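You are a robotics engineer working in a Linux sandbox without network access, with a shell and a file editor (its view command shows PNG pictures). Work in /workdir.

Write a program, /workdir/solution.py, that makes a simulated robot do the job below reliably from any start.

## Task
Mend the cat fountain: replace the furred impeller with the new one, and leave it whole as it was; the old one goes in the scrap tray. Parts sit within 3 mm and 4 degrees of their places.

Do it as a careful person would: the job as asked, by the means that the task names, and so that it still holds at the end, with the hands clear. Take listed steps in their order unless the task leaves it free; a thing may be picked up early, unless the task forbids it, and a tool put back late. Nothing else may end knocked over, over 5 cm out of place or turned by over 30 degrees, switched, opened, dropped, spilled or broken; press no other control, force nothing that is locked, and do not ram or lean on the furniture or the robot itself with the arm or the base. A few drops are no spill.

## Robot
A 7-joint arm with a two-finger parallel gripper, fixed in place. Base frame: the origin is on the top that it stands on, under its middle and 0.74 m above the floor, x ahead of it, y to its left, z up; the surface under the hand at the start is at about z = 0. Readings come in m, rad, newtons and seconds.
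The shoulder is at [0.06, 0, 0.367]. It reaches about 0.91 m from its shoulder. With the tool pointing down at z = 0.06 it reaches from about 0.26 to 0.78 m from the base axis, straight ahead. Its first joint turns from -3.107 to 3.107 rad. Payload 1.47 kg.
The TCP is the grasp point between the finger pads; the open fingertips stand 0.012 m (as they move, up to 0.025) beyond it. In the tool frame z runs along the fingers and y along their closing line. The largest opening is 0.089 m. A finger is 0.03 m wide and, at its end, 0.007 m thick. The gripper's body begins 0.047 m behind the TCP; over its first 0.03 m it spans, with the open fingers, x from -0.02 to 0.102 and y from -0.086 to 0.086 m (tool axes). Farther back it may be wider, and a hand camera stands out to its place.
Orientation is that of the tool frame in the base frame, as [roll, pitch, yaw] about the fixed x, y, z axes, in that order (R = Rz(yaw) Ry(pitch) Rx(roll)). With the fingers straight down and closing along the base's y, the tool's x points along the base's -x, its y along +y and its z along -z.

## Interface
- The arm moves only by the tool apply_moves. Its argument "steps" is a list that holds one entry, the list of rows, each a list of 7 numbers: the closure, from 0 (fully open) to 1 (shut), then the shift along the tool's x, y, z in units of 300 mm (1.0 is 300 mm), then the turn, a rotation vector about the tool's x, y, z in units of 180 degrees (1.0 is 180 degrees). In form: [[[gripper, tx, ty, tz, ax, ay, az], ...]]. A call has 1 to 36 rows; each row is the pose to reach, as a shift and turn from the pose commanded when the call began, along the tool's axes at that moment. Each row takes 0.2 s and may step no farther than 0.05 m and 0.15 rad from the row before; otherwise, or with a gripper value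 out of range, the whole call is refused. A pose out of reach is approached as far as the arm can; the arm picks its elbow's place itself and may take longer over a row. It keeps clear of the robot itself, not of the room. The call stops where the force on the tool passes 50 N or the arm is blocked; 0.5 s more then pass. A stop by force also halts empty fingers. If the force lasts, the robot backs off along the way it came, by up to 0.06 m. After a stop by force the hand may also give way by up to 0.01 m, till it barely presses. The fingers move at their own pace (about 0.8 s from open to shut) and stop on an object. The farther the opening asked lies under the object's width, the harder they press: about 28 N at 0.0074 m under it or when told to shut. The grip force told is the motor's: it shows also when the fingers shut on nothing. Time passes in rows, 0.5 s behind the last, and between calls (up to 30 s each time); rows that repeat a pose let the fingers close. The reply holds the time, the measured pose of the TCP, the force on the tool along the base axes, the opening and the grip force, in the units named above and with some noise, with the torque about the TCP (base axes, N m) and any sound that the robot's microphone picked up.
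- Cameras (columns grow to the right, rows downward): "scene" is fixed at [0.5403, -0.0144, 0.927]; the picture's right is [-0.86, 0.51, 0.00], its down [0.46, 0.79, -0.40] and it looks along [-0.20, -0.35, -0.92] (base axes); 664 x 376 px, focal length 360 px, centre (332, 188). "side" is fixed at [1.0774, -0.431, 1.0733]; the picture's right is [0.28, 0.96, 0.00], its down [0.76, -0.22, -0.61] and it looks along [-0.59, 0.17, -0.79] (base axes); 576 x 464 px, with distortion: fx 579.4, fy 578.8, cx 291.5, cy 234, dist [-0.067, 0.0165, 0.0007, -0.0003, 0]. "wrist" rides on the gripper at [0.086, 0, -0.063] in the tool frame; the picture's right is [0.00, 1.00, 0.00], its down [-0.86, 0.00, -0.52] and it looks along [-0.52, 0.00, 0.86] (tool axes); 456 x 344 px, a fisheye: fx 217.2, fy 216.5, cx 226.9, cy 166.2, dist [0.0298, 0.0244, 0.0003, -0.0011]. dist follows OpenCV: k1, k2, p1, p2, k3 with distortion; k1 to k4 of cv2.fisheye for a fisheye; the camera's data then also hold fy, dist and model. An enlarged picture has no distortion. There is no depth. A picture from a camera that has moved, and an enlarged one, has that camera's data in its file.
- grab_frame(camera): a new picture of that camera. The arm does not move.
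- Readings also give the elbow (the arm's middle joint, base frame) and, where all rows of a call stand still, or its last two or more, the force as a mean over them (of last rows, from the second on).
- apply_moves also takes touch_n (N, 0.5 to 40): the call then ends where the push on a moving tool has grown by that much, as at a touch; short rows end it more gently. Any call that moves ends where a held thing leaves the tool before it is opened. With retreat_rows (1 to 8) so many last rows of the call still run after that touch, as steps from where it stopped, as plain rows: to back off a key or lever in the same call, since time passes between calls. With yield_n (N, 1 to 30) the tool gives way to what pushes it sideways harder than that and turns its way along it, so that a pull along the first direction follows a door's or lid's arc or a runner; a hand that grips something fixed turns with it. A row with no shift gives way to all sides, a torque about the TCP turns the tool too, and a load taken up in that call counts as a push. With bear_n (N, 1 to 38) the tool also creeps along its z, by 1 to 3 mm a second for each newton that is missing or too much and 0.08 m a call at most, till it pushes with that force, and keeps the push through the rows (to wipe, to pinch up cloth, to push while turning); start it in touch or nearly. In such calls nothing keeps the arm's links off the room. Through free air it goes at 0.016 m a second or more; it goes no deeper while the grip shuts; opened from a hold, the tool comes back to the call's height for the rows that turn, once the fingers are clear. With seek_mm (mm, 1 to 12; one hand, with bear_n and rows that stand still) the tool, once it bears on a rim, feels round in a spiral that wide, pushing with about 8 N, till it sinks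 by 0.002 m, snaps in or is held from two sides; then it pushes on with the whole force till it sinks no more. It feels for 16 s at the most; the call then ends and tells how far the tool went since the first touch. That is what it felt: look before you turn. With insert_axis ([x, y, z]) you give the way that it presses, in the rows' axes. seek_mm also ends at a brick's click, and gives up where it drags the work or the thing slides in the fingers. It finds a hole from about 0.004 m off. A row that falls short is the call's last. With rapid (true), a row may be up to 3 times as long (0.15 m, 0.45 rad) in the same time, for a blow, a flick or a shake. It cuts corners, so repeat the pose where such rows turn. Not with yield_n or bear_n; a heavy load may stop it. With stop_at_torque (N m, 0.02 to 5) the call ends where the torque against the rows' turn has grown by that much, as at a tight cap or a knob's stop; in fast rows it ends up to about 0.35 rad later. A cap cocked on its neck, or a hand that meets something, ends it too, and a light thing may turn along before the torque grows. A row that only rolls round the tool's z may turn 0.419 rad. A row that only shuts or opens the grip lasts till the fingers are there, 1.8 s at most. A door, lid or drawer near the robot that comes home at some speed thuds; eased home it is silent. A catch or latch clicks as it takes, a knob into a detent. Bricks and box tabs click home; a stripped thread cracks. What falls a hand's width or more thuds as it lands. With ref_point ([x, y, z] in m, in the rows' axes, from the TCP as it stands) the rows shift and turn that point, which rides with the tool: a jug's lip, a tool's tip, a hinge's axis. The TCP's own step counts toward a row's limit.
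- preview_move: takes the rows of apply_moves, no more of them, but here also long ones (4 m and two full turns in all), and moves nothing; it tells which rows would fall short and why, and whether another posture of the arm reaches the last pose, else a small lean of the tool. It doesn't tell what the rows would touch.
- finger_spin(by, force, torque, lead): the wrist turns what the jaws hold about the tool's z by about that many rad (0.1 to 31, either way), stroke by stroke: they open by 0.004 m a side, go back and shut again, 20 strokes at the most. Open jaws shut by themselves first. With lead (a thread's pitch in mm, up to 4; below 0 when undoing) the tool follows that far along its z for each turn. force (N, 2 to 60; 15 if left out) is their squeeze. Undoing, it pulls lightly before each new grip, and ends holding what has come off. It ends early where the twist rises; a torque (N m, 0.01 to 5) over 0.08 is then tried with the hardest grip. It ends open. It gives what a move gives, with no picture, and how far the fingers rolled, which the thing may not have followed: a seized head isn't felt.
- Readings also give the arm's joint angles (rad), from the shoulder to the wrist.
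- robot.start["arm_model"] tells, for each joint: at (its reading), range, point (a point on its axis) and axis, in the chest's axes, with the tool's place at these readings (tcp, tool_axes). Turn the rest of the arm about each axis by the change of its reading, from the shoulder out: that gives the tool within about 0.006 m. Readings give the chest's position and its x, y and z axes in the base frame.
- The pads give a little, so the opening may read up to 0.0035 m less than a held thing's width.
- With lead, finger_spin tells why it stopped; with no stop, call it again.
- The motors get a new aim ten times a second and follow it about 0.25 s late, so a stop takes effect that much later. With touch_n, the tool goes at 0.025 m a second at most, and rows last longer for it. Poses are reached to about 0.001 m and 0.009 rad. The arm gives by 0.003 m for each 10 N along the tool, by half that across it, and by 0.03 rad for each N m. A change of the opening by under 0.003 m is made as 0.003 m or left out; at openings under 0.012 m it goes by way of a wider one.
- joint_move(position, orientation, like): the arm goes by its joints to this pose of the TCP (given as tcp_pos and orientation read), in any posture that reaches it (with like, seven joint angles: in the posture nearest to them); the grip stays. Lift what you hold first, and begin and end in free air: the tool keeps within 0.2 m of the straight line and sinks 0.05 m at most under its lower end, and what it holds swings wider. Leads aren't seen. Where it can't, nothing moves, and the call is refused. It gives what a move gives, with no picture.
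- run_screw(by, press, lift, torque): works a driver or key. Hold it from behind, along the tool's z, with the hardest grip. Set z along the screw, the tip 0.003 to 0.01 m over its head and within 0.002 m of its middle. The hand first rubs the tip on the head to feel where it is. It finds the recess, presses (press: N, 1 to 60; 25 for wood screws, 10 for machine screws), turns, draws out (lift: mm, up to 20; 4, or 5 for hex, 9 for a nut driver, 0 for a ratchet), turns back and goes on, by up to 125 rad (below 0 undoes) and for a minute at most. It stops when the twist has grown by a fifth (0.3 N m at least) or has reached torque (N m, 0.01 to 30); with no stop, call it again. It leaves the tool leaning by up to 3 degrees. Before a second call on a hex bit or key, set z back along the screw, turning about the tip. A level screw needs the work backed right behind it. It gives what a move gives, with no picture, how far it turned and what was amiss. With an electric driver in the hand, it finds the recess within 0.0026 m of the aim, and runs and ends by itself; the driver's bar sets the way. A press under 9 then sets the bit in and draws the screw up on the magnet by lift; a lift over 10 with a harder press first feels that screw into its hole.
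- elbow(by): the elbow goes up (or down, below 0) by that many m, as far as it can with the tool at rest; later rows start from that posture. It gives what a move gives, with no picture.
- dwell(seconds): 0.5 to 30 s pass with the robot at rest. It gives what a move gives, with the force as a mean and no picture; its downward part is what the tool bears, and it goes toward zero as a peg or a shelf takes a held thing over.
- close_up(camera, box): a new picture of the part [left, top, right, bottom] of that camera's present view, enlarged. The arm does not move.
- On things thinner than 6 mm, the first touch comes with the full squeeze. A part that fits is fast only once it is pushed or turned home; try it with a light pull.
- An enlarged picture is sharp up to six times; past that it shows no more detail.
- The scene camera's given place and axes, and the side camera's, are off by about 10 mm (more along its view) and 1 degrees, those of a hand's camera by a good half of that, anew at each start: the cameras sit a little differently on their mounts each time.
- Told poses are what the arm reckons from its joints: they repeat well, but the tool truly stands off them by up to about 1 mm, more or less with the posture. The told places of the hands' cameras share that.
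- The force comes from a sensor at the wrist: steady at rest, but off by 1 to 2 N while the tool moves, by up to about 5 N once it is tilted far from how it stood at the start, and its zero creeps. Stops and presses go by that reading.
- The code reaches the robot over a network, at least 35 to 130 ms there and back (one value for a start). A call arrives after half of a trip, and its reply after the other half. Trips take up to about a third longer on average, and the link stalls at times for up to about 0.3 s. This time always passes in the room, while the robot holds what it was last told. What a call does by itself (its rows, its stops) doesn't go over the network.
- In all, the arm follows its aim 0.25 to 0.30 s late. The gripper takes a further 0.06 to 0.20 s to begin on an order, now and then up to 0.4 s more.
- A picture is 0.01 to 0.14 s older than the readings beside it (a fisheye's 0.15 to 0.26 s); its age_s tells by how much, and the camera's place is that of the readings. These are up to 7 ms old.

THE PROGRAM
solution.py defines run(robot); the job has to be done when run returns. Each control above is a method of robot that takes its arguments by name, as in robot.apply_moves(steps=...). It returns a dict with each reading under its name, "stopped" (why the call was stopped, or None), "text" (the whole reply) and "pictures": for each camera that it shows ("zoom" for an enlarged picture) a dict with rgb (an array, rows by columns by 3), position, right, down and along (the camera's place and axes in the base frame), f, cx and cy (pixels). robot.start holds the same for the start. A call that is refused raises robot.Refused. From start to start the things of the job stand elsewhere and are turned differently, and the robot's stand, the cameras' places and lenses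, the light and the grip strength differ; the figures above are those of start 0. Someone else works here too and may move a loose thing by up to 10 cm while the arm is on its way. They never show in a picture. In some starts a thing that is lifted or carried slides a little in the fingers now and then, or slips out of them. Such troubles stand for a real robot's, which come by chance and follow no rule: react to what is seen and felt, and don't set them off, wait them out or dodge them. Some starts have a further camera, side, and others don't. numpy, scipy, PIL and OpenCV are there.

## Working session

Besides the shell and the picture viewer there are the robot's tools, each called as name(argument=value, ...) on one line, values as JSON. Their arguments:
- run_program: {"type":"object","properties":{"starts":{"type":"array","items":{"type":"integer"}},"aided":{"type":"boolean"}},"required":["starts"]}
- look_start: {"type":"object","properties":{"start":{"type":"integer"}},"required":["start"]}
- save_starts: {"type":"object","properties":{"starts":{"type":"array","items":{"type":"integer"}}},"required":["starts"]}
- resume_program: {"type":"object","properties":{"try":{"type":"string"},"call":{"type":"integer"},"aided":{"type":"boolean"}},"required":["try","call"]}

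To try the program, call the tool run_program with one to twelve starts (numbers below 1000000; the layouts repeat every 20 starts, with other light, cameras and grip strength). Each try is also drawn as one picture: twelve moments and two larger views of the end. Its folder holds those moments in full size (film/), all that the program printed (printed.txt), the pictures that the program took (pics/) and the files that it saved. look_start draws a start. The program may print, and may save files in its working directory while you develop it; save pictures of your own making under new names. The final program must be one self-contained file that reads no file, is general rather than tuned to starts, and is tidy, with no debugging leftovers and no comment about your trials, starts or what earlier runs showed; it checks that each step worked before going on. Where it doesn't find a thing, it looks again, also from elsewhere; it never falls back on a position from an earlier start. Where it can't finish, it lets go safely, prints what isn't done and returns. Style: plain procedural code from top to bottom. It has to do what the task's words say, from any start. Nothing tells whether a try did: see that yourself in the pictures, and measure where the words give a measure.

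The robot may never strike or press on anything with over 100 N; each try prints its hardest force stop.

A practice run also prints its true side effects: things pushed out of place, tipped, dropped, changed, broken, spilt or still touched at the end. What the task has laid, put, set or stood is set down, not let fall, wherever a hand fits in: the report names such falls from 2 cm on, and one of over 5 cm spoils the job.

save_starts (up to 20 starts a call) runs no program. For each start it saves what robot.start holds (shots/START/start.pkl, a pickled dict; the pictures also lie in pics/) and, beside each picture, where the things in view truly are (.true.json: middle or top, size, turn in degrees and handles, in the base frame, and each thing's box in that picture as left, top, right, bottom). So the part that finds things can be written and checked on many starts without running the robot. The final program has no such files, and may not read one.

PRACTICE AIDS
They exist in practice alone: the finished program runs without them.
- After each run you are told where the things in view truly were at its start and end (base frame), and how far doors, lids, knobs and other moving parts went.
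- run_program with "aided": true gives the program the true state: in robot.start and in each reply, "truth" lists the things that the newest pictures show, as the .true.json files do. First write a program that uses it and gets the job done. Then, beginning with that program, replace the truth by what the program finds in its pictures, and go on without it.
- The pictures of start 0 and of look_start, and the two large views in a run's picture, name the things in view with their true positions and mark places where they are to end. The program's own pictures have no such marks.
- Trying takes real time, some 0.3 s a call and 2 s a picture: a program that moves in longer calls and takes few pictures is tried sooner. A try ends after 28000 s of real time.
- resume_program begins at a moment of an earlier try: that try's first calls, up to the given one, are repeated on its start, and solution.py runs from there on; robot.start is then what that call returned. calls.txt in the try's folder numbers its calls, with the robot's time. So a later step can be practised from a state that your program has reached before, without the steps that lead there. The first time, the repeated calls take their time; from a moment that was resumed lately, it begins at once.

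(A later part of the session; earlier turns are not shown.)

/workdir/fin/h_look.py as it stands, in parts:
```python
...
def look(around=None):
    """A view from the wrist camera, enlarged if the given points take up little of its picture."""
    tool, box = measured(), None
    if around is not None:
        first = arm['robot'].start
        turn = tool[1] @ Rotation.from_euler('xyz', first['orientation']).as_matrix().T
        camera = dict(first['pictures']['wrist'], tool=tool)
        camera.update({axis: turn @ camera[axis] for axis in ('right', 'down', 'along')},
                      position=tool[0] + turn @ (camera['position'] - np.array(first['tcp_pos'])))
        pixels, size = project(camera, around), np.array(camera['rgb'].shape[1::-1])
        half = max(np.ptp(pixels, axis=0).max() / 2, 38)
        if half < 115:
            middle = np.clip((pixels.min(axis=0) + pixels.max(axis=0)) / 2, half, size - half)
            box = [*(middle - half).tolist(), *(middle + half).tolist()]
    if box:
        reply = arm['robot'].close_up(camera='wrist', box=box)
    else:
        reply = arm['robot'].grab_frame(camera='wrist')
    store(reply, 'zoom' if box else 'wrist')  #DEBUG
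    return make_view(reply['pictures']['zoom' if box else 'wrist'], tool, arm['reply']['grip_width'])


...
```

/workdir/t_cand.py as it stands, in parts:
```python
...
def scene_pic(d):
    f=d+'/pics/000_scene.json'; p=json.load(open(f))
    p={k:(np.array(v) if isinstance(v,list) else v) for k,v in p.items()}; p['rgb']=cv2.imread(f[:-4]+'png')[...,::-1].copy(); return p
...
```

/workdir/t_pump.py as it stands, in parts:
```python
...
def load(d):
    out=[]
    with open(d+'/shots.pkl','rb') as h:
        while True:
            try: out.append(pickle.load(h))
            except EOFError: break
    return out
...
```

run_program(starts=[7010,7011,7012,7013,7014,7015,7016,7017,7018,7019], aided=false)

```text
start 7010: the program ran to its end; ended at 599 s after 324 calls; force stops 0; side effects: none; picture: runs/046_start7010/film.png
truly, at the start (base frame, m): fountain basin middle [0.588, -0.251, 0.036], turned 114.0 degrees; new impeller middle [0.691, -0.357, 0.014], turned -129.0 degrees; drinking dish middle [0.588, -0.251, 0.079], turned 114.0 degrees; flower spout middle [0.588, -0.251, 0.108], turned 114.0 degrees; scrap tray inside top [0.297, -0.113, 0.004], turned -45.0 degrees; jade cutting middle [0.481, -0.043, 0.094], turned -27.0 degrees; scrap tray middle [0.297, -0.113, 0.011], turned 135.0 degrees
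truly, at the end (base frame, m): fountain basin middle [0.587, -0.252, 0.036], turned 114.0 degrees; new impeller middle [0.587, -0.253, 0.028], turned -66.0 degrees; drinking dish middle [0.587, -0.252, 0.079], turned 114.0 degrees; flower spout middle [0.588, -0.252, 0.108], turned 114.0 degrees; furred impeller middle [0.297, -0.113, 0.018], turned 106.0 degrees; scrap tray inside top [0.297, -0.113, 0.004], turned -45.0 degrees; cat fountain leaflet middle [0.439, -0.454, 0.133], turned 132.0 degrees; jade cutting middle [0.481, -0.043, 0.094], turned -27.0 degrees

start 7011: the program ran to its end; ended at 466 s after 332 calls; force stops 0; side effects: none; picture: runs/046_start7011/film.png
truly, at the start (base frame, m): fountain basin middle [0.408, -0.346, 0.036], turned 120.0 degrees; new impeller middle [0.651, -0.251, 0.014], turned -162.0 degrees; drinking dish middle [0.408, -0.346, 0.079], turned 120.0 degrees; flower spout middle [0.408, -0.346, 0.108], turned 120.0 degrees; scrap tray inside top [0.191, -0.148, 0.004], turned -45.0 degrees; jade cutting middle [0.375, -0.078, 0.094], turned -27.0 degrees; scrap tray middle [0.191, -0.148, 0.011], turned 135.0 degrees
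truly, at the end (base frame, m): fountain basin middle [0.408, -0.346, 0.036], turned 120.0 degrees; new impeller middle [0.409, -0.346, 0.028], turned 118.0 degrees; drinking dish middle [0.408, -0.346, 0.079], turned 119.0 degrees; flower spout middle [0.409, -0.346, 0.108], turned 120.0 degrees; furred impeller middle [0.207, -0.164, 0.018], turned 134.0 degrees; scrap tray inside top [0.191, -0.148, 0.004], turned -45.0 degrees; cat fountain leaflet middle [0.168, -0.481, 0.133], turned 131.0 degrees; jade cutting middle [0.375, -0.078, 0.094], turned -27.0 degrees

start 7012: the program ran to its end; ended at 467 s after 326 calls; force stops 0; side effects: none; picture: runs/046_start7012/film.png
truly, at the start (base frame, m): fountain basin middle [0.325, -0.539, 0.036], turned 166.0 degrees; new impeller middle [0.49, -0.592, 0.014], turned -176.0 degrees; drinking dish middle [0.325, -0.539, 0.079], turned 166.0 degrees; flower spout middle [0.325, -0.539, 0.108], turned 166.0 degrees; scrap tray inside top [0.085, -0.325, 0.004], turned -45.0 degrees; jade cutting middle [0.269, -0.255, 0.094], turned -27.0 degrees; scrap tray middle [0.085, -0.325, 0.011], turned 135.0 degrees
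truly, at the end (base frame, m): fountain basin middle [0.327, -0.539, 0.036], turned 166.0 degrees; new impeller middle [0.328, -0.538, 0.028], turned 165.0 degrees; drinking dish middle [0.328, -0.538, 0.079], turned 165.0 degrees; flower spout middle [0.328, -0.538, 0.108], turned 165.0 degrees; furred impeller middle [0.086, -0.324, 0.018], turned 106.0 degrees; scrap tray inside top [0.085, -0.325, 0.004], turned -45.0 degrees; jade cutting middle [0.269, -0.255, 0.094], turned -27.0 degrees

start 7013: the program ran to its end; ended at 452 s after 319 calls; force stops 0; side effects: none; picture: runs/046_start7013/film.png
truly, at the start (base frame, m): fountain basin middle [0.582, -0.282, 0.036], turned -171.0 degrees; new impeller middle [0.545, -0.465, 0.014], turned -35.0 degrees; drinking dish middle [0.582, -0.282, 0.079], turned -171.0 degrees; flower spout middle [0.582, -0.282, 0.108], turned -171.0 degrees; scrap tray inside top [0.262, -0.148, 0.004], turned -45.0 degrees; jade cutting middle [0.445, -0.078, 0.094], turned -27.0 degrees; scrap tray middle [0.262, -0.148, 0.011], turned 135.0 degrees
truly, at the end (base frame, m): fountain basin middle [0.582, -0.283, 0.036], turned -171.0 degrees; new impeller middle [0.582, -0.283, 0.028], turned 67.0 degrees; drinking dish middle [0.582, -0.283, 0.079], turned -171.0 degrees; flower spout middle [0.582, -0.283, 0.108], turned -171.0 degrees; furred impeller middle [0.261, -0.149, 0.018], turned -75.0 degrees; scrap tray inside top [0.262, -0.148, 0.004], turned -45.0 degrees; jade cutting middle [0.445, -0.078, 0.094], turned -27.0 degrees

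start 7014: the program ran to its end; ended at 539 s after 327 calls; force stops 0; side effects: none; picture: runs/046_start7014/film.png
truly, at the start (base frame, m): fountain basin middle [0.343, 0.352, 0.036], turned 111.0 degrees; new impeller middle [0.156, 0.472, 0.014], turned -159.0 degrees; drinking dish middle [0.343, 0.352, 0.079], turned 111.0 degrees; flower spout middle [0.343, 0.352, 0.108], turned 111.0 degrees; scrap tray inside top [0.18, 0.66, 0.004], turned -90.0 degrees; jade cutting middle [0.36, 0.58, 0.094], turned -73.0 degrees; cat fountain leaflet middle [-0.003, 0.442, 0.133], turned 93.0 degrees; scrap tray middle [0.18, 0.66, 0.011], turned 90.0 degrees
truly, at the end (base frame, m): fountain basin middle [0.343, 0.352, 0.036], turned 111.0 degrees; new impeller middle [0.344, 0.352, 0.028], turned -128.0 degrees; drinking dish middle [0.344, 0.353, 0.079], turned 111.0 degrees; flower spout middle [0.344, 0.352, 0.108], turned 110.0 degrees; furred impeller middle [0.181, 0.66, 0.018], turned 66.0 degrees; scrap tray inside top [0.18, 0.66, 0.004], turned -90.0 degrees; jade cutting middle [0.36, 0.58, 0.094], turned -73.0 degrees

start 7015: the program ran to its end; ended at 494 s after 349 calls; force stops 0; side effects: none; picture: runs/046_start7015/film.png
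truly, at the start (base frame, m): fountain basin middle [0.527, -0.262, 0.036], turned 122.0 degrees; new impeller middle [0.362, -0.289, 0.014], turned 109.0 degrees; drinking dish middle [0.527, -0.262, 0.079], turned 122.0 degrees; flower spout middle [0.527, -0.262, 0.108], turned 122.0 degrees; scrap tray inside top [0.191, -0.148, 0.004], turned -45.0 degrees; jade cutting middle [0.375, -0.078, 0.094], turned -27.0 degrees; scrap tray middle [0.191, -0.148, 0.011], turned 135.0 degrees
truly, at the end (base frame, m): fountain basin middle [0.509, -0.206, 0.036], turned 122.0 degrees; new impeller middle [0.509, -0.206, 0.028], turned 2.0 degrees; drinking dish middle [0.509, -0.207, 0.079], turned 122.0 degrees; flower spout middle [0.509, -0.207, 0.108], turned 122.0 degrees; furred impeller middle [0.19, -0.147, 0.018], turned 134.0 degrees; scrap tray inside top [0.191, -0.148, 0.004], turned -45.0 degrees; jade cutting middle [0.375, -0.078, 0.094], turned -27.0 degrees

start 7016: the program ran to its end; ended at 465 s after 319 calls; force stops 0; side effects: none; picture: runs/046_start7016/film.png
truly, at the start (base frame, m): fountain basin middle [0.417, -0.438, 0.036], turned 136.0 degrees; new impeller middle [0.436, -0.596, 0.014], turned 157.0 degrees; drinking dish middle [0.417, -0.438, 0.079], turned 136.0 degrees; flower spout middle [0.417, -0.438, 0.108], turned 136.0 degrees; scrap tray inside top [0.085, -0.325, 0.004], turned -45.0 degrees; scrap tray middle [0.085, -0.325, 0.011], turned 135.0 degrees; jade cutting middle [0.269, -0.255, 0.094], turned -27.0 degrees; cedar ring middle [-0.085, -0.438, 0.008], turned -136.0 degrees; cat fountain leaflet middle [0.228, -0.72, 0.133], turned 115.0 degrees
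truly, at the end (base frame, m): fountain basin middle [0.417, -0.439, 0.036], turned 136.0 degrees; new impeller middle [0.417, -0.44, 0.028], turned -164.0 degrees; drinking dish middle [0.417, -0.44, 0.079], turned 136.0 degrees; flower spout middle [0.417, -0.439, 0.108], turned 136.0 degrees; furred impeller middle [0.086, -0.324, 0.018], turned 45.0 degrees; scrap tray inside top [0.085, -0.325, 0.004], turned -45.0 degrees; jade cutting middle [0.269, -0.255, 0.094], turned -27.0 degrees

start 7017: the program ran to its end; ended at 523 s after 312 calls; force stops 0; side effects: none; picture: runs/046_start7017/film.png
truly, at the start (base frame, m): fountain basin middle [0.22, -0.593, 0.036], turned 116.0 degrees; new impeller middle [0.103, -0.774, 0.014], turned -84.0 degrees; drinking dish middle [0.22, -0.593, 0.079], turned 116.0 degrees; flower spout middle [0.22, -0.593, 0.108], turned 116.0 degrees; scrap tray inside top [0.13, -0.29, 0.004], turned -90.0 degrees; jade cutting middle [0.31, -0.37, 0.094], turned -73.0 degrees; scrap tray middle [0.13, -0.29, 0.011], turned 90.0 degrees; cat fountain leaflet middle [-0.083, -0.625, 0.133], turned 86.0 degrees; cedar ring middle [-0.07, -0.25, 0.008], turned 179.0 degrees
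truly, at the end (base frame, m): fountain basin middle [0.219, -0.593, 0.036], turned 116.0 degrees; new impeller middle [0.22, -0.593, 0.028], turned -3.0 degrees; drinking dish middle [0.219, -0.593, 0.079], turned 116.0 degrees; flower spout middle [0.219, -0.593, 0.108], turned 116.0 degrees; furred impeller middle [0.129, -0.29, 0.018], turned -180.0 degrees; scrap tray inside top [0.13, -0.29, 0.004], turned -90.0 degrees; jade cutting middle [0.31, -0.37, 0.094], turned -73.0 degrees; cat fountain leaflet middle [-0.083, -0.625, 0.133], turned 86.0 degrees

start 7018: the program ran to its end; ended at 520 s after 344 calls; force stops 0; side effects: none; picture: runs/046_start7018/film.png
truly, at the start (base frame, m): fountain basin middle [0.424, -0.294, 0.036], turned 136.0 degrees; new impeller middle [0.243, -0.257, 0.014], turned -158.0 degrees; drinking dish middle [0.424, -0.294, 0.079], turned 136.0 degrees; flower spout middle [0.424, -0.294, 0.108], turned 136.0 degrees; scrap tray inside top [0.085, -0.184, 0.004], turned -45.0 degrees; jade cutting middle [0.269, -0.113, 0.094], turned -27.0 degrees
truly, at the end (base frame, m): fountain basin middle [0.424, -0.294, 0.036], turned 136.0 degrees; new impeller middle [0.423, -0.294, 0.028], turned -164.0 degrees; drinking dish middle [0.424, -0.294, 0.079], turned 136.0 degrees; flower spout middle [0.424, -0.295, 0.108], turned 136.0 degrees; furred impeller middle [0.084, -0.181, 0.018], turned 75.0 degrees; scrap tray inside top [0.085, -0.184, 0.004], turned -45.0 degrees; cat fountain leaflet middle [0.236, -0.495, 0.133], turned 126.0 degrees; jade cutting middle [0.269, -0.113, 0.094], turned -27.0 degrees

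start 7019: the program ran to its end; ended at 515 s after 332 calls; force stops 0; side effects: none; picture: runs/046_start7019/film.png
truly, at the start (base frame, m): fountain basin middle [0.448, 0.097, 0.036], turned -1.0 degrees; new impeller middle [0.227, -0.084, 0.014], turned -108.0 degrees; drinking dish middle [0.448, 0.097, 0.079], turned -1.0 degrees; flower spout middle [0.448, 0.097, 0.108], turned -1.0 degrees; scrap tray inside top [0.76, 0.12, 0.004], turned 180.0 degrees; jade cutting middle [0.68, -0.06, 0.094], turned -163.0 degrees; scrap tray middle [0.76, 0.12, 0.011], turned 0.0 degrees; cat fountain leaflet middle [0.48, 0.398, 0.133], turned 7.0 degrees
truly, at the end (base frame, m): fountain basin middle [0.447, 0.096, 0.036], turned -1.0 degrees; new impeller middle [0.448, 0.096, 0.028], turned -61.0 degrees; drinking dish middle [0.447, 0.096, 0.079], turned -1.0 degrees; flower spout middle [0.448, 0.096, 0.108], turned 0.0 degrees; furred impeller middle [0.76, 0.12, 0.018], turned 90.0 degrees; scrap tray inside top [0.76, 0.12, 0.004], turned 180.0 degrees; cat fountain leaflet middle [0.48, 0.398, 0.133], turned 7.0 degrees
```

View /workdir/runs/046_start7015/film.png

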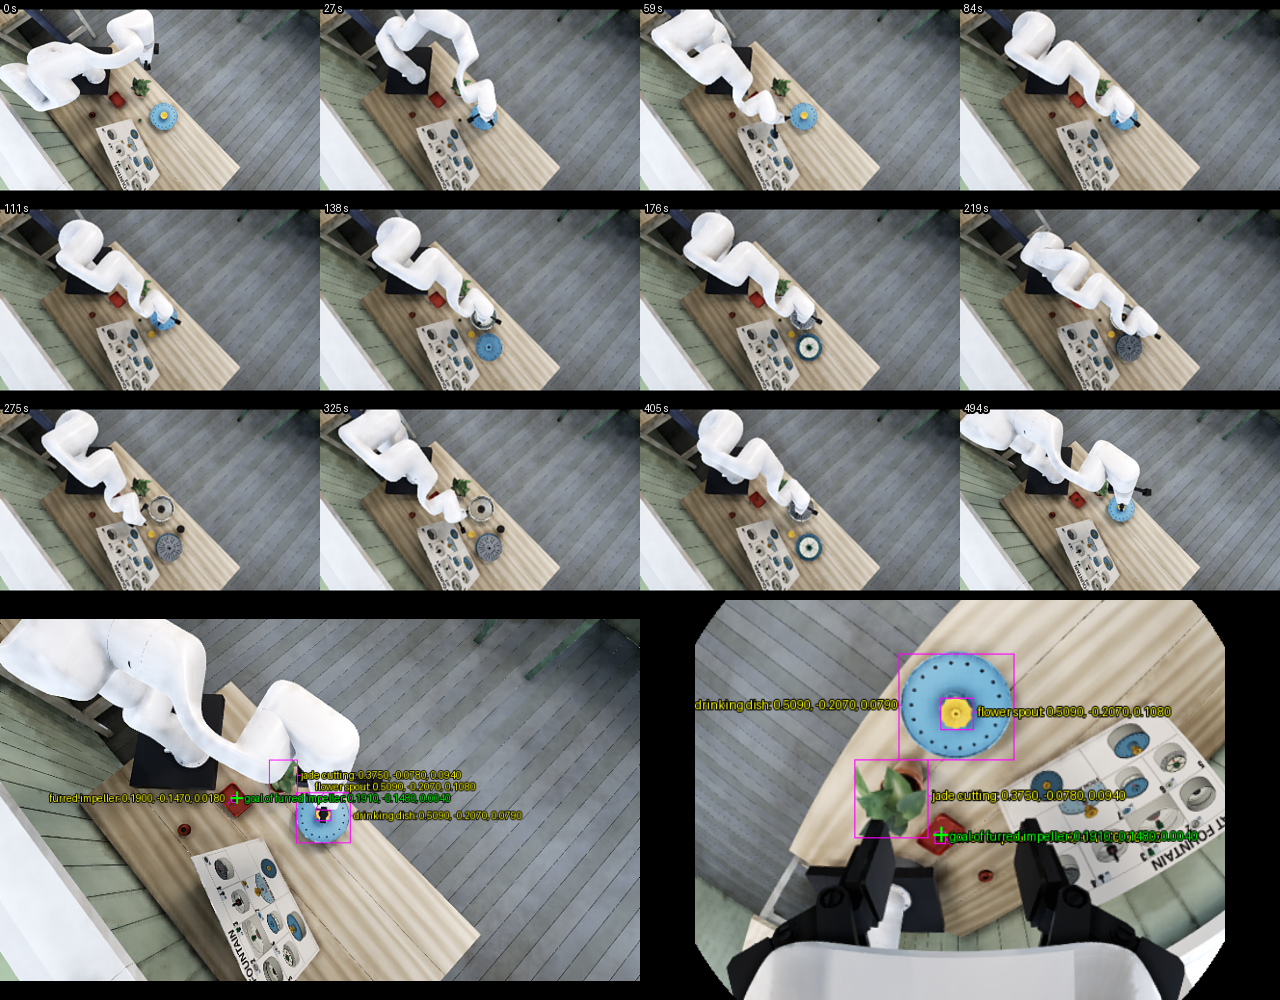

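```bash
cd /workdir; md5sum solution.py runs/046_start7015/solution.py; ls runs/046_start7015/film; ls runs/046_start7015/pics | grep png | tr '\n' ' '; echo; grep -n -v apply_moves runs/046_start7015/calls.txt | awk '{printf "%s@%s:%s  ", $1,$2,substr($4,1,5)}' | sed 's/[0-9]*:\([0-9]*@\)/\1/g'; echo; cat runs/045_*/printed.txt runs/046_*/printed.txt; for d in runs/045_* runs/046_*; do echo -n "${d##*start}:$(ls $d/pics | grep -c png) "; done
```

```text
aa5a51cdcef070d6bbed295470a62fb1  solution.py
aa5a51cdcef070d6bbed295470a62fb1  runs/046_start7015/solution.py
00_0s.png
01_27s.png
02_59s.png
03_84s.png
04_111s.png
05_138s.png
06_176s.png
07_219s.png
08_275s.png
09_325s.png
10_405s.png
11_494s.png
000_scene.png 000_side.png 000_wrist.png 007_wrist.png 011_wrist.png 014_wrist.png 016_wrist.png 019_wrist.png 025_wrist.png 027_wrist.png 029_wrist.png 032_wrist.png 034_wrist.png 036_wrist.png 039_zoom.png 041_zoom.png 045_zoom.png 047_zoom.png 051_zoom.png 053_zoom.png 058_zoom.png 066_zoom.png 074_zoom.png 079_wrist.png 083_wrist.png 091_wrist.png 101_wrist.png 105_zoom.png 112_wrist.png 119_wrist.png 127_zoom.png 132_zoom.png 136_wrist.png 143_wrist.png 152_wrist.png 157_zoom.png 161_zoom.png 172_zoom.png 182_zoom.png 187_zoom.png 189_zoom.png 193_zoom.png 200_zoom.png 208_zoom.png 214_zoom.png 218_zoom.png 224_zoom.png 228_zoom.png 237_wrist.png 240_wrist.png 242_zoom.png 244_zoom.png 246_zoom.png 248_zoom.png 252_zoom.png 256_zoom.png 261_zoom.png 269_zoom.png 273_zoom.png 279_zoom.png 285_zoom.png 300_zoom.png 305_wrist.png 309_wrist.png 314_wrist.png 323_zoom.png 327_zoom.png 331_wrist.png 337_wrist.png 344_zoom.png 348_wrist.png 352_wrist.png 358_wrist.png 367_wrist.png 371_zoom.png 376_zoom.png 381_wrist.png 388_zoom.png 
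5@10.0:elbow  6@10.1:grab_  9@16.4:grab_  11@19.9:grab_  13@23.3:grab_  15@26.7:grab_  16@28.4:elbow  20@35.6:grab_  22@37.6:grab_  24@39.6:grab_  26@42.0:grab_  28@44.0:grab_  30@46.0:grab_  32@52.6:close  34@55.9:close  37@60.8:close  39@64.0:close  42@75.2:close  44@77.6:close  48@81.3:close  54@93.0:close  61@100.5:close  65@105.8:grab_  69@109.6:grab_  75@123.2:grab_  83@131.7:grab_  87@136.1:close  93@142.8:grab_  99@154.4:grab_  106@161.7:close  110@166.3:close  114@170.9:grab_  120@183.2:grab_  128@191.8:grab_  132@196.5:close  136@201.2:close  146@216.4:close  155@227.4:close  159@231.7:close  161@233.2:close  165@237.6:close  171@257.1:close  178@265.4:close  182@276.5:elbow  183@276.5:close  187@280.2:close  192@289.1:elbow  193@289.1:close  196@295.2:close  205@305.9:grab_  207@309.2:grab_  209@312.4:close  211@315.7:close  213@319.1:close  215@322.3:close  218@328.4:close  222@332.1:close  227@337.9:close  234@347.3:close  238@351.2:close  244@358.3:close  249@364.5:close  264@383.5:close  268@389.4:grab_  272@393.1:grab_  277@399.5:grab_  285@410.4:close  289@416.9:close  293@420.8:grab_  298@427.3:grab_  305@436.6:close  309@443.9:grab_  313@447.6:grab_  318@454.4:grab_  327@465.7:grab_  331@472.6:close  335@476.3:close  340@482.9:grab_  347@490.9:close  
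7000:68 7001:72 7002:67 7003:68 7004:67 7005:74 7006:68 7007:72 7008:69 7009:67 7010:68 7011:73 7012:67 7013:67 7014:68 7015:78 7016:68 7017:68 7018:72 7019:68 
```

```bash
cd /workdir && python - <<'EOF'
import cv2,glob,json,numpy as np
d='runs/046_start7015/'
j=json.load(open(d+'pics/000_scene.json')); print({k:j[k] for k in j if k!='rgb'})
A=np.array([j['right'],j['down'],j['along']]).T
def px(p):
    c=(np.array(p)-j['position'])@A; return c[:2]/c[2]*j['f']+[j['cx'],j['cy']]
ims=[]
for f in sorted(glob.glob(d+'film/*.png')):
    im=cv2.imread(f); s=im.shape[1]/cv2.imread(d+'pics/000_scene.png').shape[1]
    c=px([0.52,-0.24,0.05])*s; h=int(75*s); x,y=c.astype(int)
    cr=cv2.resize(im[y-h:y+h,x-h:x+h],(360,360),interpolation=cv2.INTER_CUBIC)
    for b,col in (([0.527,-0.262],(0,0,255)),([0.509,-0.206],(0,255,0))):
        for a in np.linspace(0,6.28,40):
            q=(px([b[0]+0.09*np.cos(a),b[1]+0.09*np.sin(a),0.075])*s-[x-h,y-h])*360/(2*h)
            cv2.circle(cr,tuple(int(v) for v in q),1,col,-1)
    cv2.putText(cr,f.split('_')[-1][:-4],(5,20),0,0.7,(0,255,255),2); ims.append(cr)
cv2.imwrite('v1.png',np.vstack([np.hstack(ims[i:i+4]) for i in (0,4,8)]))
fs=sorted(f for f in glob.glob(d+'pics/*.png') if 156<=int(f.split('/')[-1][:3])<=262)
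ims=[]
for f in fs:
    im=cv2.resize(cv2.imread(f),(240,240)); cv2.putText(im,f.split('/')[-1][:-4],(3,15),0,0.5,(0,0,255),2); ims.append(im)
while len(ims)%6: ims.append(np.zeros_like(ims[0]))
cv2.imwrite('v2.png',np.vstack([np.hstack(ims[i:i+6]) for i in range(0,len(ims),6)]))
EOF
```

```text
{'position': [0.4973, -0.3654, 1.0134], 'right': [0.9997, 0.0224, 0.0], 'down': [0.0219, -0.9784, -0.2058], 'along': [-0.0046, 0.2057, -0.9786], 'f': 296.9, 'cx': 332.0, 'cy': 188.0, 'age_s': 0.037}
```

View /workdir/v1.png

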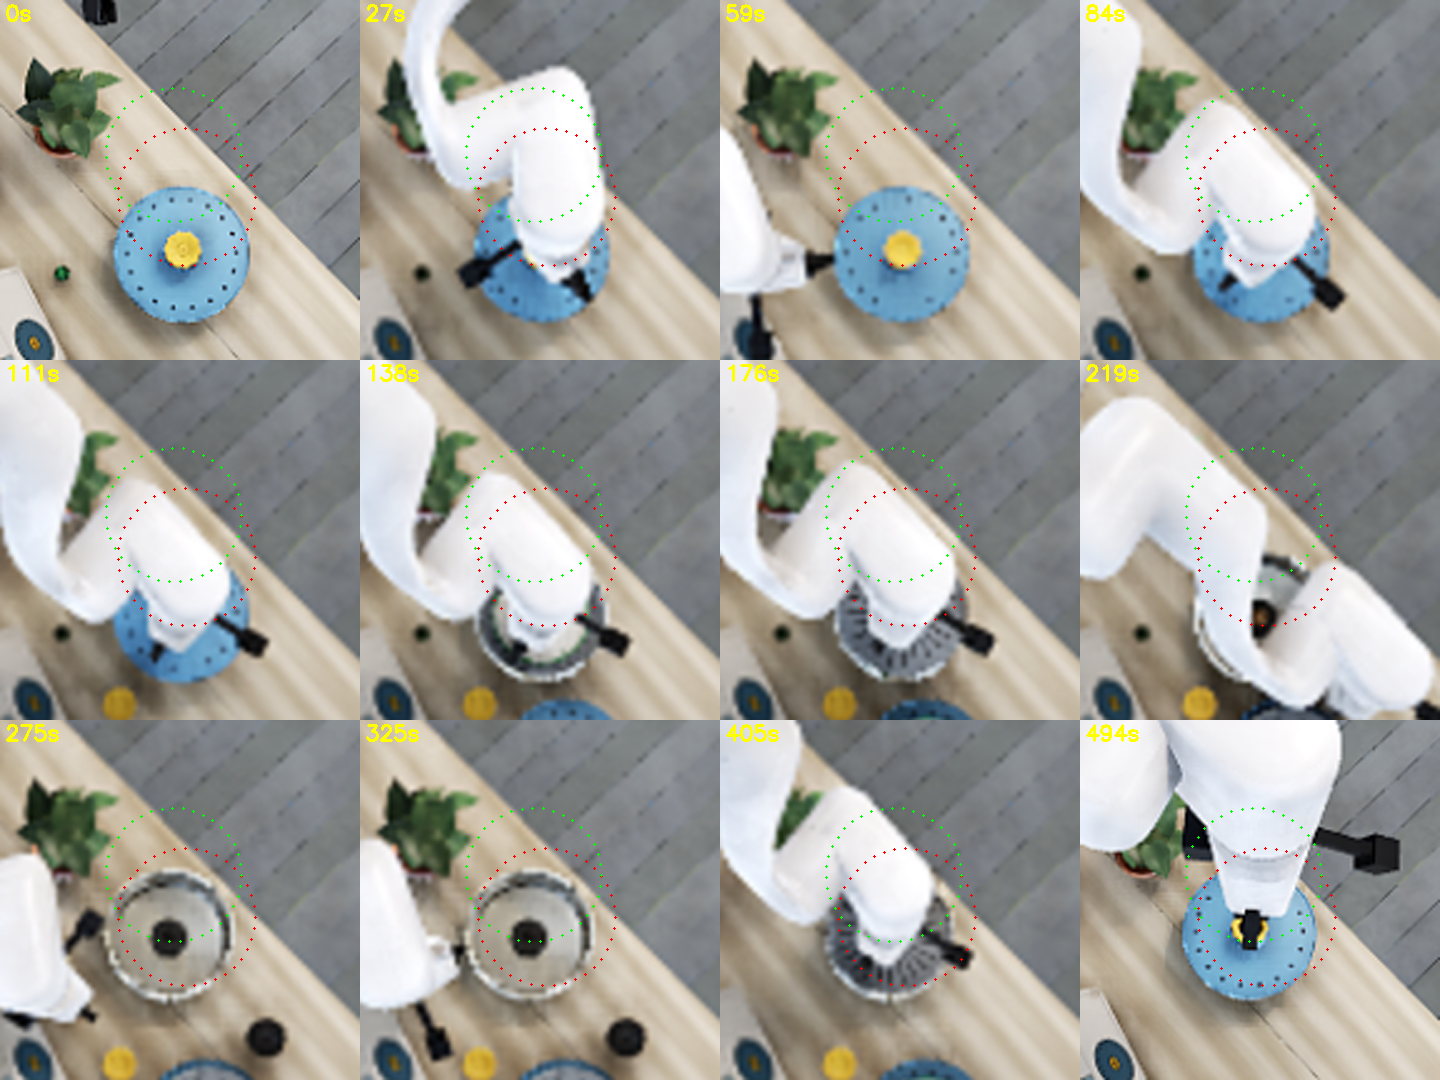

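View /workdir/v2.png

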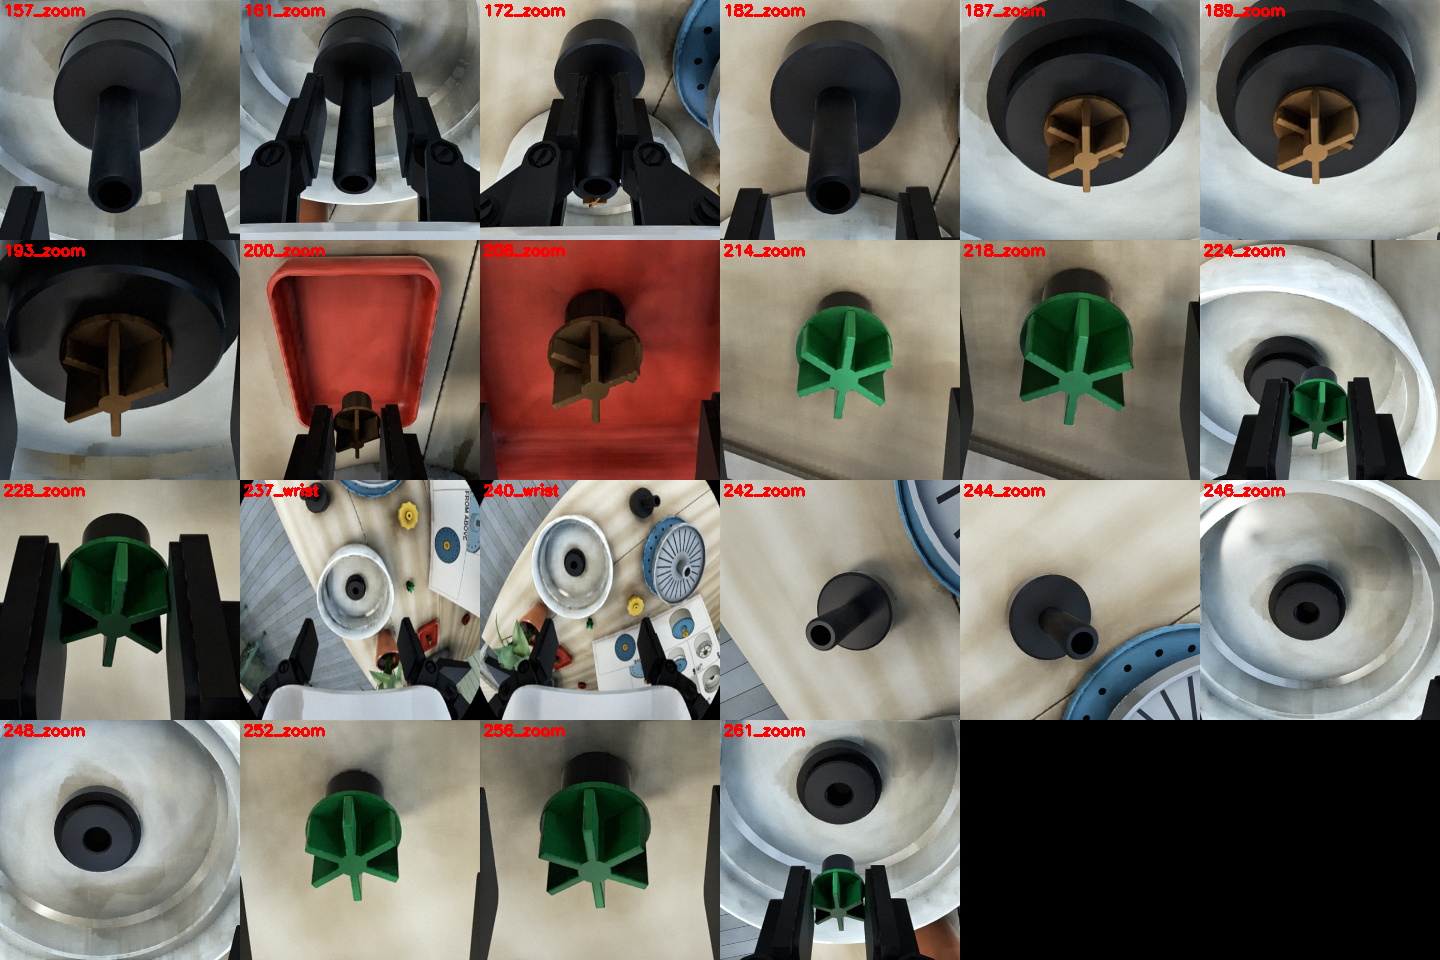

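```bash
cd /workdir && cp solution.py solution_final.py.txt && sed -n 164,184p runs/046_start7015/calls.txt && cat > solution.py <<'EOF'
def run(robot):
    s = robot.start
    print(s['t'], s['tcp_pos'], s['ft_force'], s['grip_width'])
    for cam in ('scene', 'side'):
        r = robot.grab_frame(camera=cam)
        print([(t['name'], t.get('centre')) for t in r.get('truth', []) if 'basin' in t['name']])
EOF
```

```text
164 237.6 s apply_moves
165 237.6 s close_up
166 239.0 s apply_moves
167 242.6 s apply_moves
168 244.5 s apply_moves
169 247.7 s apply_moves
170 257.1 s apply_moves
171 257.1 s close_up
172 258.7 s apply_moves
173 260.3 s apply_moves
174 262.1 s apply_moves
175 263.3 s apply_moves
176 264.2 s apply_moves
177 265.4 s apply_moves
178 265.4 s close_up
179 267.0 s apply_moves
180 270.5 s apply_moves
181 275.5 s apply_moves
182 276.5 s elbow
183 276.5 s close_up
184 277.3 s apply_moves
```

resume_program(try="046_start7015", call=171, aided=true)

```text
start 7015: the program ran to its end; ended at 257 s after 2 calls; force stops 0; side effects: cf worn is still touched; picture: runs/047_start7015/film.png
truly, at the start (base frame, m): fountain basin middle [0.527, -0.262, 0.036], turned 122.0 degrees; new impeller middle [0.362, -0.289, 0.014], turned 109.0 degrees; drinking dish middle [0.527, -0.262, 0.079], turned 122.0 degrees; flower spout middle [0.527, -0.262, 0.108], turned 122.0 degrees; scrap tray inside top [0.191, -0.148, 0.004], turned -45.0 degrees; jade cutting middle [0.375, -0.078, 0.094], turned -27.0 degrees; scrap tray middle [0.191, -0.148, 0.011], turned 135.0 degrees
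truly, at the end (base frame, m): fountain basin middle [0.525, -0.263, 0.036], turned 122.0 degrees; new impeller middle [0.362, -0.289, 0.014], turned 109.0 degrees; filter carrier middle [0.568, -0.464, 0.063], turned 105.0 degrees; drinking dish middle [0.567, -0.462, 0.013], turned 105.0 degrees; flower spout middle [0.447, -0.384, 0.016], turned 57.0 degrees; pump cover middle [0.647, -0.342, 0.045], turned 119.0 degrees; furred impeller middle [0.189, -0.147, 0.058], turned 135.0 degrees; scrap tray inside top [0.191, -0.148, 0.004], turned -45.0 degrees; scrap tray middle [0.191, -0.148, 0.011], turned 135.0 degrees; jade cutting middle [0.375, -0.078, 0.094], turned -27.0 degrees; cedar ring middle [0.021, -0.262, 0.008], turned -136.0 degrees; cat fountain leaflet middle [0.323, -0.509, 0.133], turned 121.0 degrees
257.1 [0.1924, -0.1501, 0.088] [-0.1, 0.2, -0.6] 0.0221
[('fountain basin', [0.525, -0.263, 0.036])]
[('fountain basin', [0.525, -0.263, 0.036])]
```

```bash
cd /workdir && cp solution.py probe.py.txt && cp solution_final.py.txt solution.py && md5sum solution.py
```

```text
aa5a51cdcef070d6bbed295470a62fb1  solution.py
```

```bash
cd /workdir && cp probe.py.txt solution.py
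```

```text
(no output)
```

resume_program(try="046_start7015", call=179, aided=true)

```text
start 7015: the program ran to its end; ended at 267 s after 2 calls; force stops 0; side effects: none; picture: runs/048_start7015/film.png
truly, at the start (base frame, m): fountain basin middle [0.527, -0.262, 0.036], turned 122.0 degrees; new impeller middle [0.362, -0.289, 0.014], turned 109.0 degrees; drinking dish middle [0.527, -0.262, 0.079], turned 122.0 degrees; flower spout middle [0.527, -0.262, 0.108], turned 122.0 degrees; scrap tray inside top [0.191, -0.148, 0.004], turned -45.0 degrees; jade cutting middle [0.375, -0.078, 0.094], turned -27.0 degrees; scrap tray middle [0.191, -0.148, 0.011], turned 135.0 degrees
truly, at the end (base frame, m): fountain basin middle [0.525, -0.263, 0.036], turned 122.0 degrees; new impeller middle [0.362, -0.289, 0.014], turned 109.0 degrees; filter carrier middle [0.568, -0.464, 0.063], turned 105.0 degrees; drinking dish middle [0.567, -0.462, 0.013], turned 105.0 degrees; flower spout middle [0.447, -0.384, 0.016], turned 57.0 degrees; pump cover middle [0.647, -0.342, 0.045], turned 119.0 degrees; furred impeller middle [0.19, -0.147, 0.018], turned 134.0 degrees; scrap tray inside top [0.191, -0.148, 0.004], turned -45.0 degrees; scrap tray middle [0.191, -0.148, 0.011], turned 135.0 degrees; jade cutting middle [0.375, -0.078, 0.094], turned -27.0 degrees; cedar ring middle [0.021, -0.262, 0.008], turned -136.0 degrees; cat fountain leaflet middle [0.323, -0.509, 0.133], turned 121.0 degrees
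267.0 [0.1967, -0.1539, 0.1705] [0.4, 0.3, -0.7] 0.0376
[('fountain basin', [0.525, -0.263, 0.036])]
[('fountain basin', [0.525, -0.263, 0.036])]
```

resume_program(try="046_start7015", call=180, aided=true)

```text
start 7015: the program ran to its end; ended at 271 s after 2 calls; force stops 0; side effects: none; picture: runs/049_start7015/film.png
truly, at the start (base frame, m): fountain basin middle [0.527, -0.262, 0.036], turned 122.0 degrees; new impeller middle [0.362, -0.289, 0.014], turned 109.0 degrees; drinking dish middle [0.527, -0.262, 0.079], turned 122.0 degrees; flower spout middle [0.527, -0.262, 0.108], turned 122.0 degrees; scrap tray inside top [0.191, -0.148, 0.004], turned -45.0 degrees; jade cutting middle [0.375, -0.078, 0.094], turned -27.0 degrees; scrap tray middle [0.191, -0.148, 0.011], turned 135.0 degrees
truly, at the end (base frame, m): fountain basin middle [0.525, -0.263, 0.036], turned 122.0 degrees; new impeller middle [0.362, -0.289, 0.014], turned 109.0 degrees; filter carrier middle [0.568, -0.464, 0.063], turned 105.0 degrees; carbon filter middle [0.568, -0.463, 0.037], turned 105.0 degrees; drinking dish middle [0.567, -0.462, 0.013], turned 105.0 degrees; flower spout middle [0.447, -0.384, 0.016], turned 57.0 degrees; pump cover middle [0.647, -0.342, 0.045], turned 119.0 degrees; furred impeller middle [0.19, -0.147, 0.018], turned 134.0 degrees; scrap tray inside top [0.191, -0.148, 0.004], turned -45.0 degrees; jade cutting middle [0.375, -0.078, 0.094], turned -27.0 degrees; cat fountain leaflet middle [0.323, -0.509, 0.133], turned 121.0 degrees; scrap tray middle [0.191, -0.148, 0.011], turned 135.0 degrees; cedar ring middle [0.021, -0.262, 0.008], turned -136.0 degrees
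270.5 [0.3613, -0.2901, 0.1698] [0.2, -0.2, -0.2] 0.0416
[('fountain basin', [0.525, -0.263, 0.036])]
[('fountain basin', [0.525, -0.263, 0.036])]
```

```bash
cd /workdir && cp solution_final.py.txt solution.py && md5sum solution.py
```

```text
aa5a51cdcef070d6bbed295470a62fb1  solution.py
```

```bash
cd /workdir && cp probe.py.txt solution.py && echo "    print(s['stopped'], s['orientation'])" >> solution.py
```

```text
(no output)
```

resume_program(try="046_start7015", call=181, aided=true)

```text
start 7015: the program ran to its end; ended at 276 s after 2 calls; force stops 0; side effects: none; picture: runs/050_start7015/film.png
truly, at the start (base frame, m): fountain basin middle [0.527, -0.262, 0.036], turned 122.0 degrees; new impeller middle [0.362, -0.289, 0.014], turned 109.0 degrees; drinking dish middle [0.527, -0.262, 0.079], turned 122.0 degrees; flower spout middle [0.527, -0.262, 0.108], turned 122.0 degrees; scrap tray inside top [0.191, -0.148, 0.004], turned -45.0 degrees; jade cutting middle [0.375, -0.078, 0.094], turned -27.0 degrees; scrap tray middle [0.191, -0.148, 0.011], turned 135.0 degrees
truly, at the end (base frame, m): fountain basin middle [0.509, -0.206, 0.036], turned 122.0 degrees; new impeller middle [0.362, -0.289, 0.014], turned 109.0 degrees; filter carrier middle [0.568, -0.464, 0.063], turned 105.0 degrees; carbon filter middle [0.568, -0.463, 0.037], turned 105.0 degrees; drinking dish middle [0.567, -0.462, 0.013], turned 105.0 degrees; flower spout middle [0.447, -0.384, 0.016], turned 57.0 degrees; pump cover middle [0.647, -0.342, 0.045], turned 119.0 degrees; furred impeller middle [0.19, -0.147, 0.018], turned 134.0 degrees; scrap tray inside top [0.191, -0.148, 0.004], turned -45.0 degrees; jade cutting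 middle [0.375, -0.078, 0.094], turned -27.0 degrees; cat fountain leaflet middle [0.323, -0.509, 0.133], turned 121.0 degrees; scrap tray middle [0.191, -0.148, 0.011], turned 135.0 degrees; cedar ring middle [0.021, -0.262, 0.008], turned -136.0 degrees
275.5 [0.3601, -0.2895, 0.07] [0.4, -0.3, 0.0] 0.0416
[('fountain basin', [0.509, -0.206, 0.036])]
[('fountain basin', [0.509, -0.206, 0.036])]
None [-3.138, 0.0, 1.005]
```

```bash
cd /workdir && cp solution_final.py.txt solution.py && md5sum solution.py && cat > t_mont.py <<'EOF'
import cv2,glob,sys,numpy as np
s,a,b=sys.argv[1],int(sys.argv[2]),int(sys.argv[3])
d=sorted(glob.glob('runs/04[56]_start'+s))[-1]
fs=[f for f in sorted(glob.glob(d+'/pics/*.png')) if '000_' not in f][a:b]
ims=[]
for k,f in enumerate(fs):
    im=cv2.resize(cv2.imread(f),(128,128),interpolation=cv2.INTER_AREA); cv2.putText(im,str(a+k),(2,12),0,0.45,(0,0,255),2); ims.append(im)
while len(ims)%11: ims.append(np.zeros_like(ims[0]))
cv2.imwrite(sys.argv[4],np.vstack([np.hstack(ims[i:i+11]) for i in range(0,len(ims),11)]))
EOF
for s in 7001 7005 7007 7011 7018; do python t_mont.py $s 11 80 m_$s.png; done
```

```text
aa5a51cdcef070d6bbed295470a62fb1  solution.py
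```

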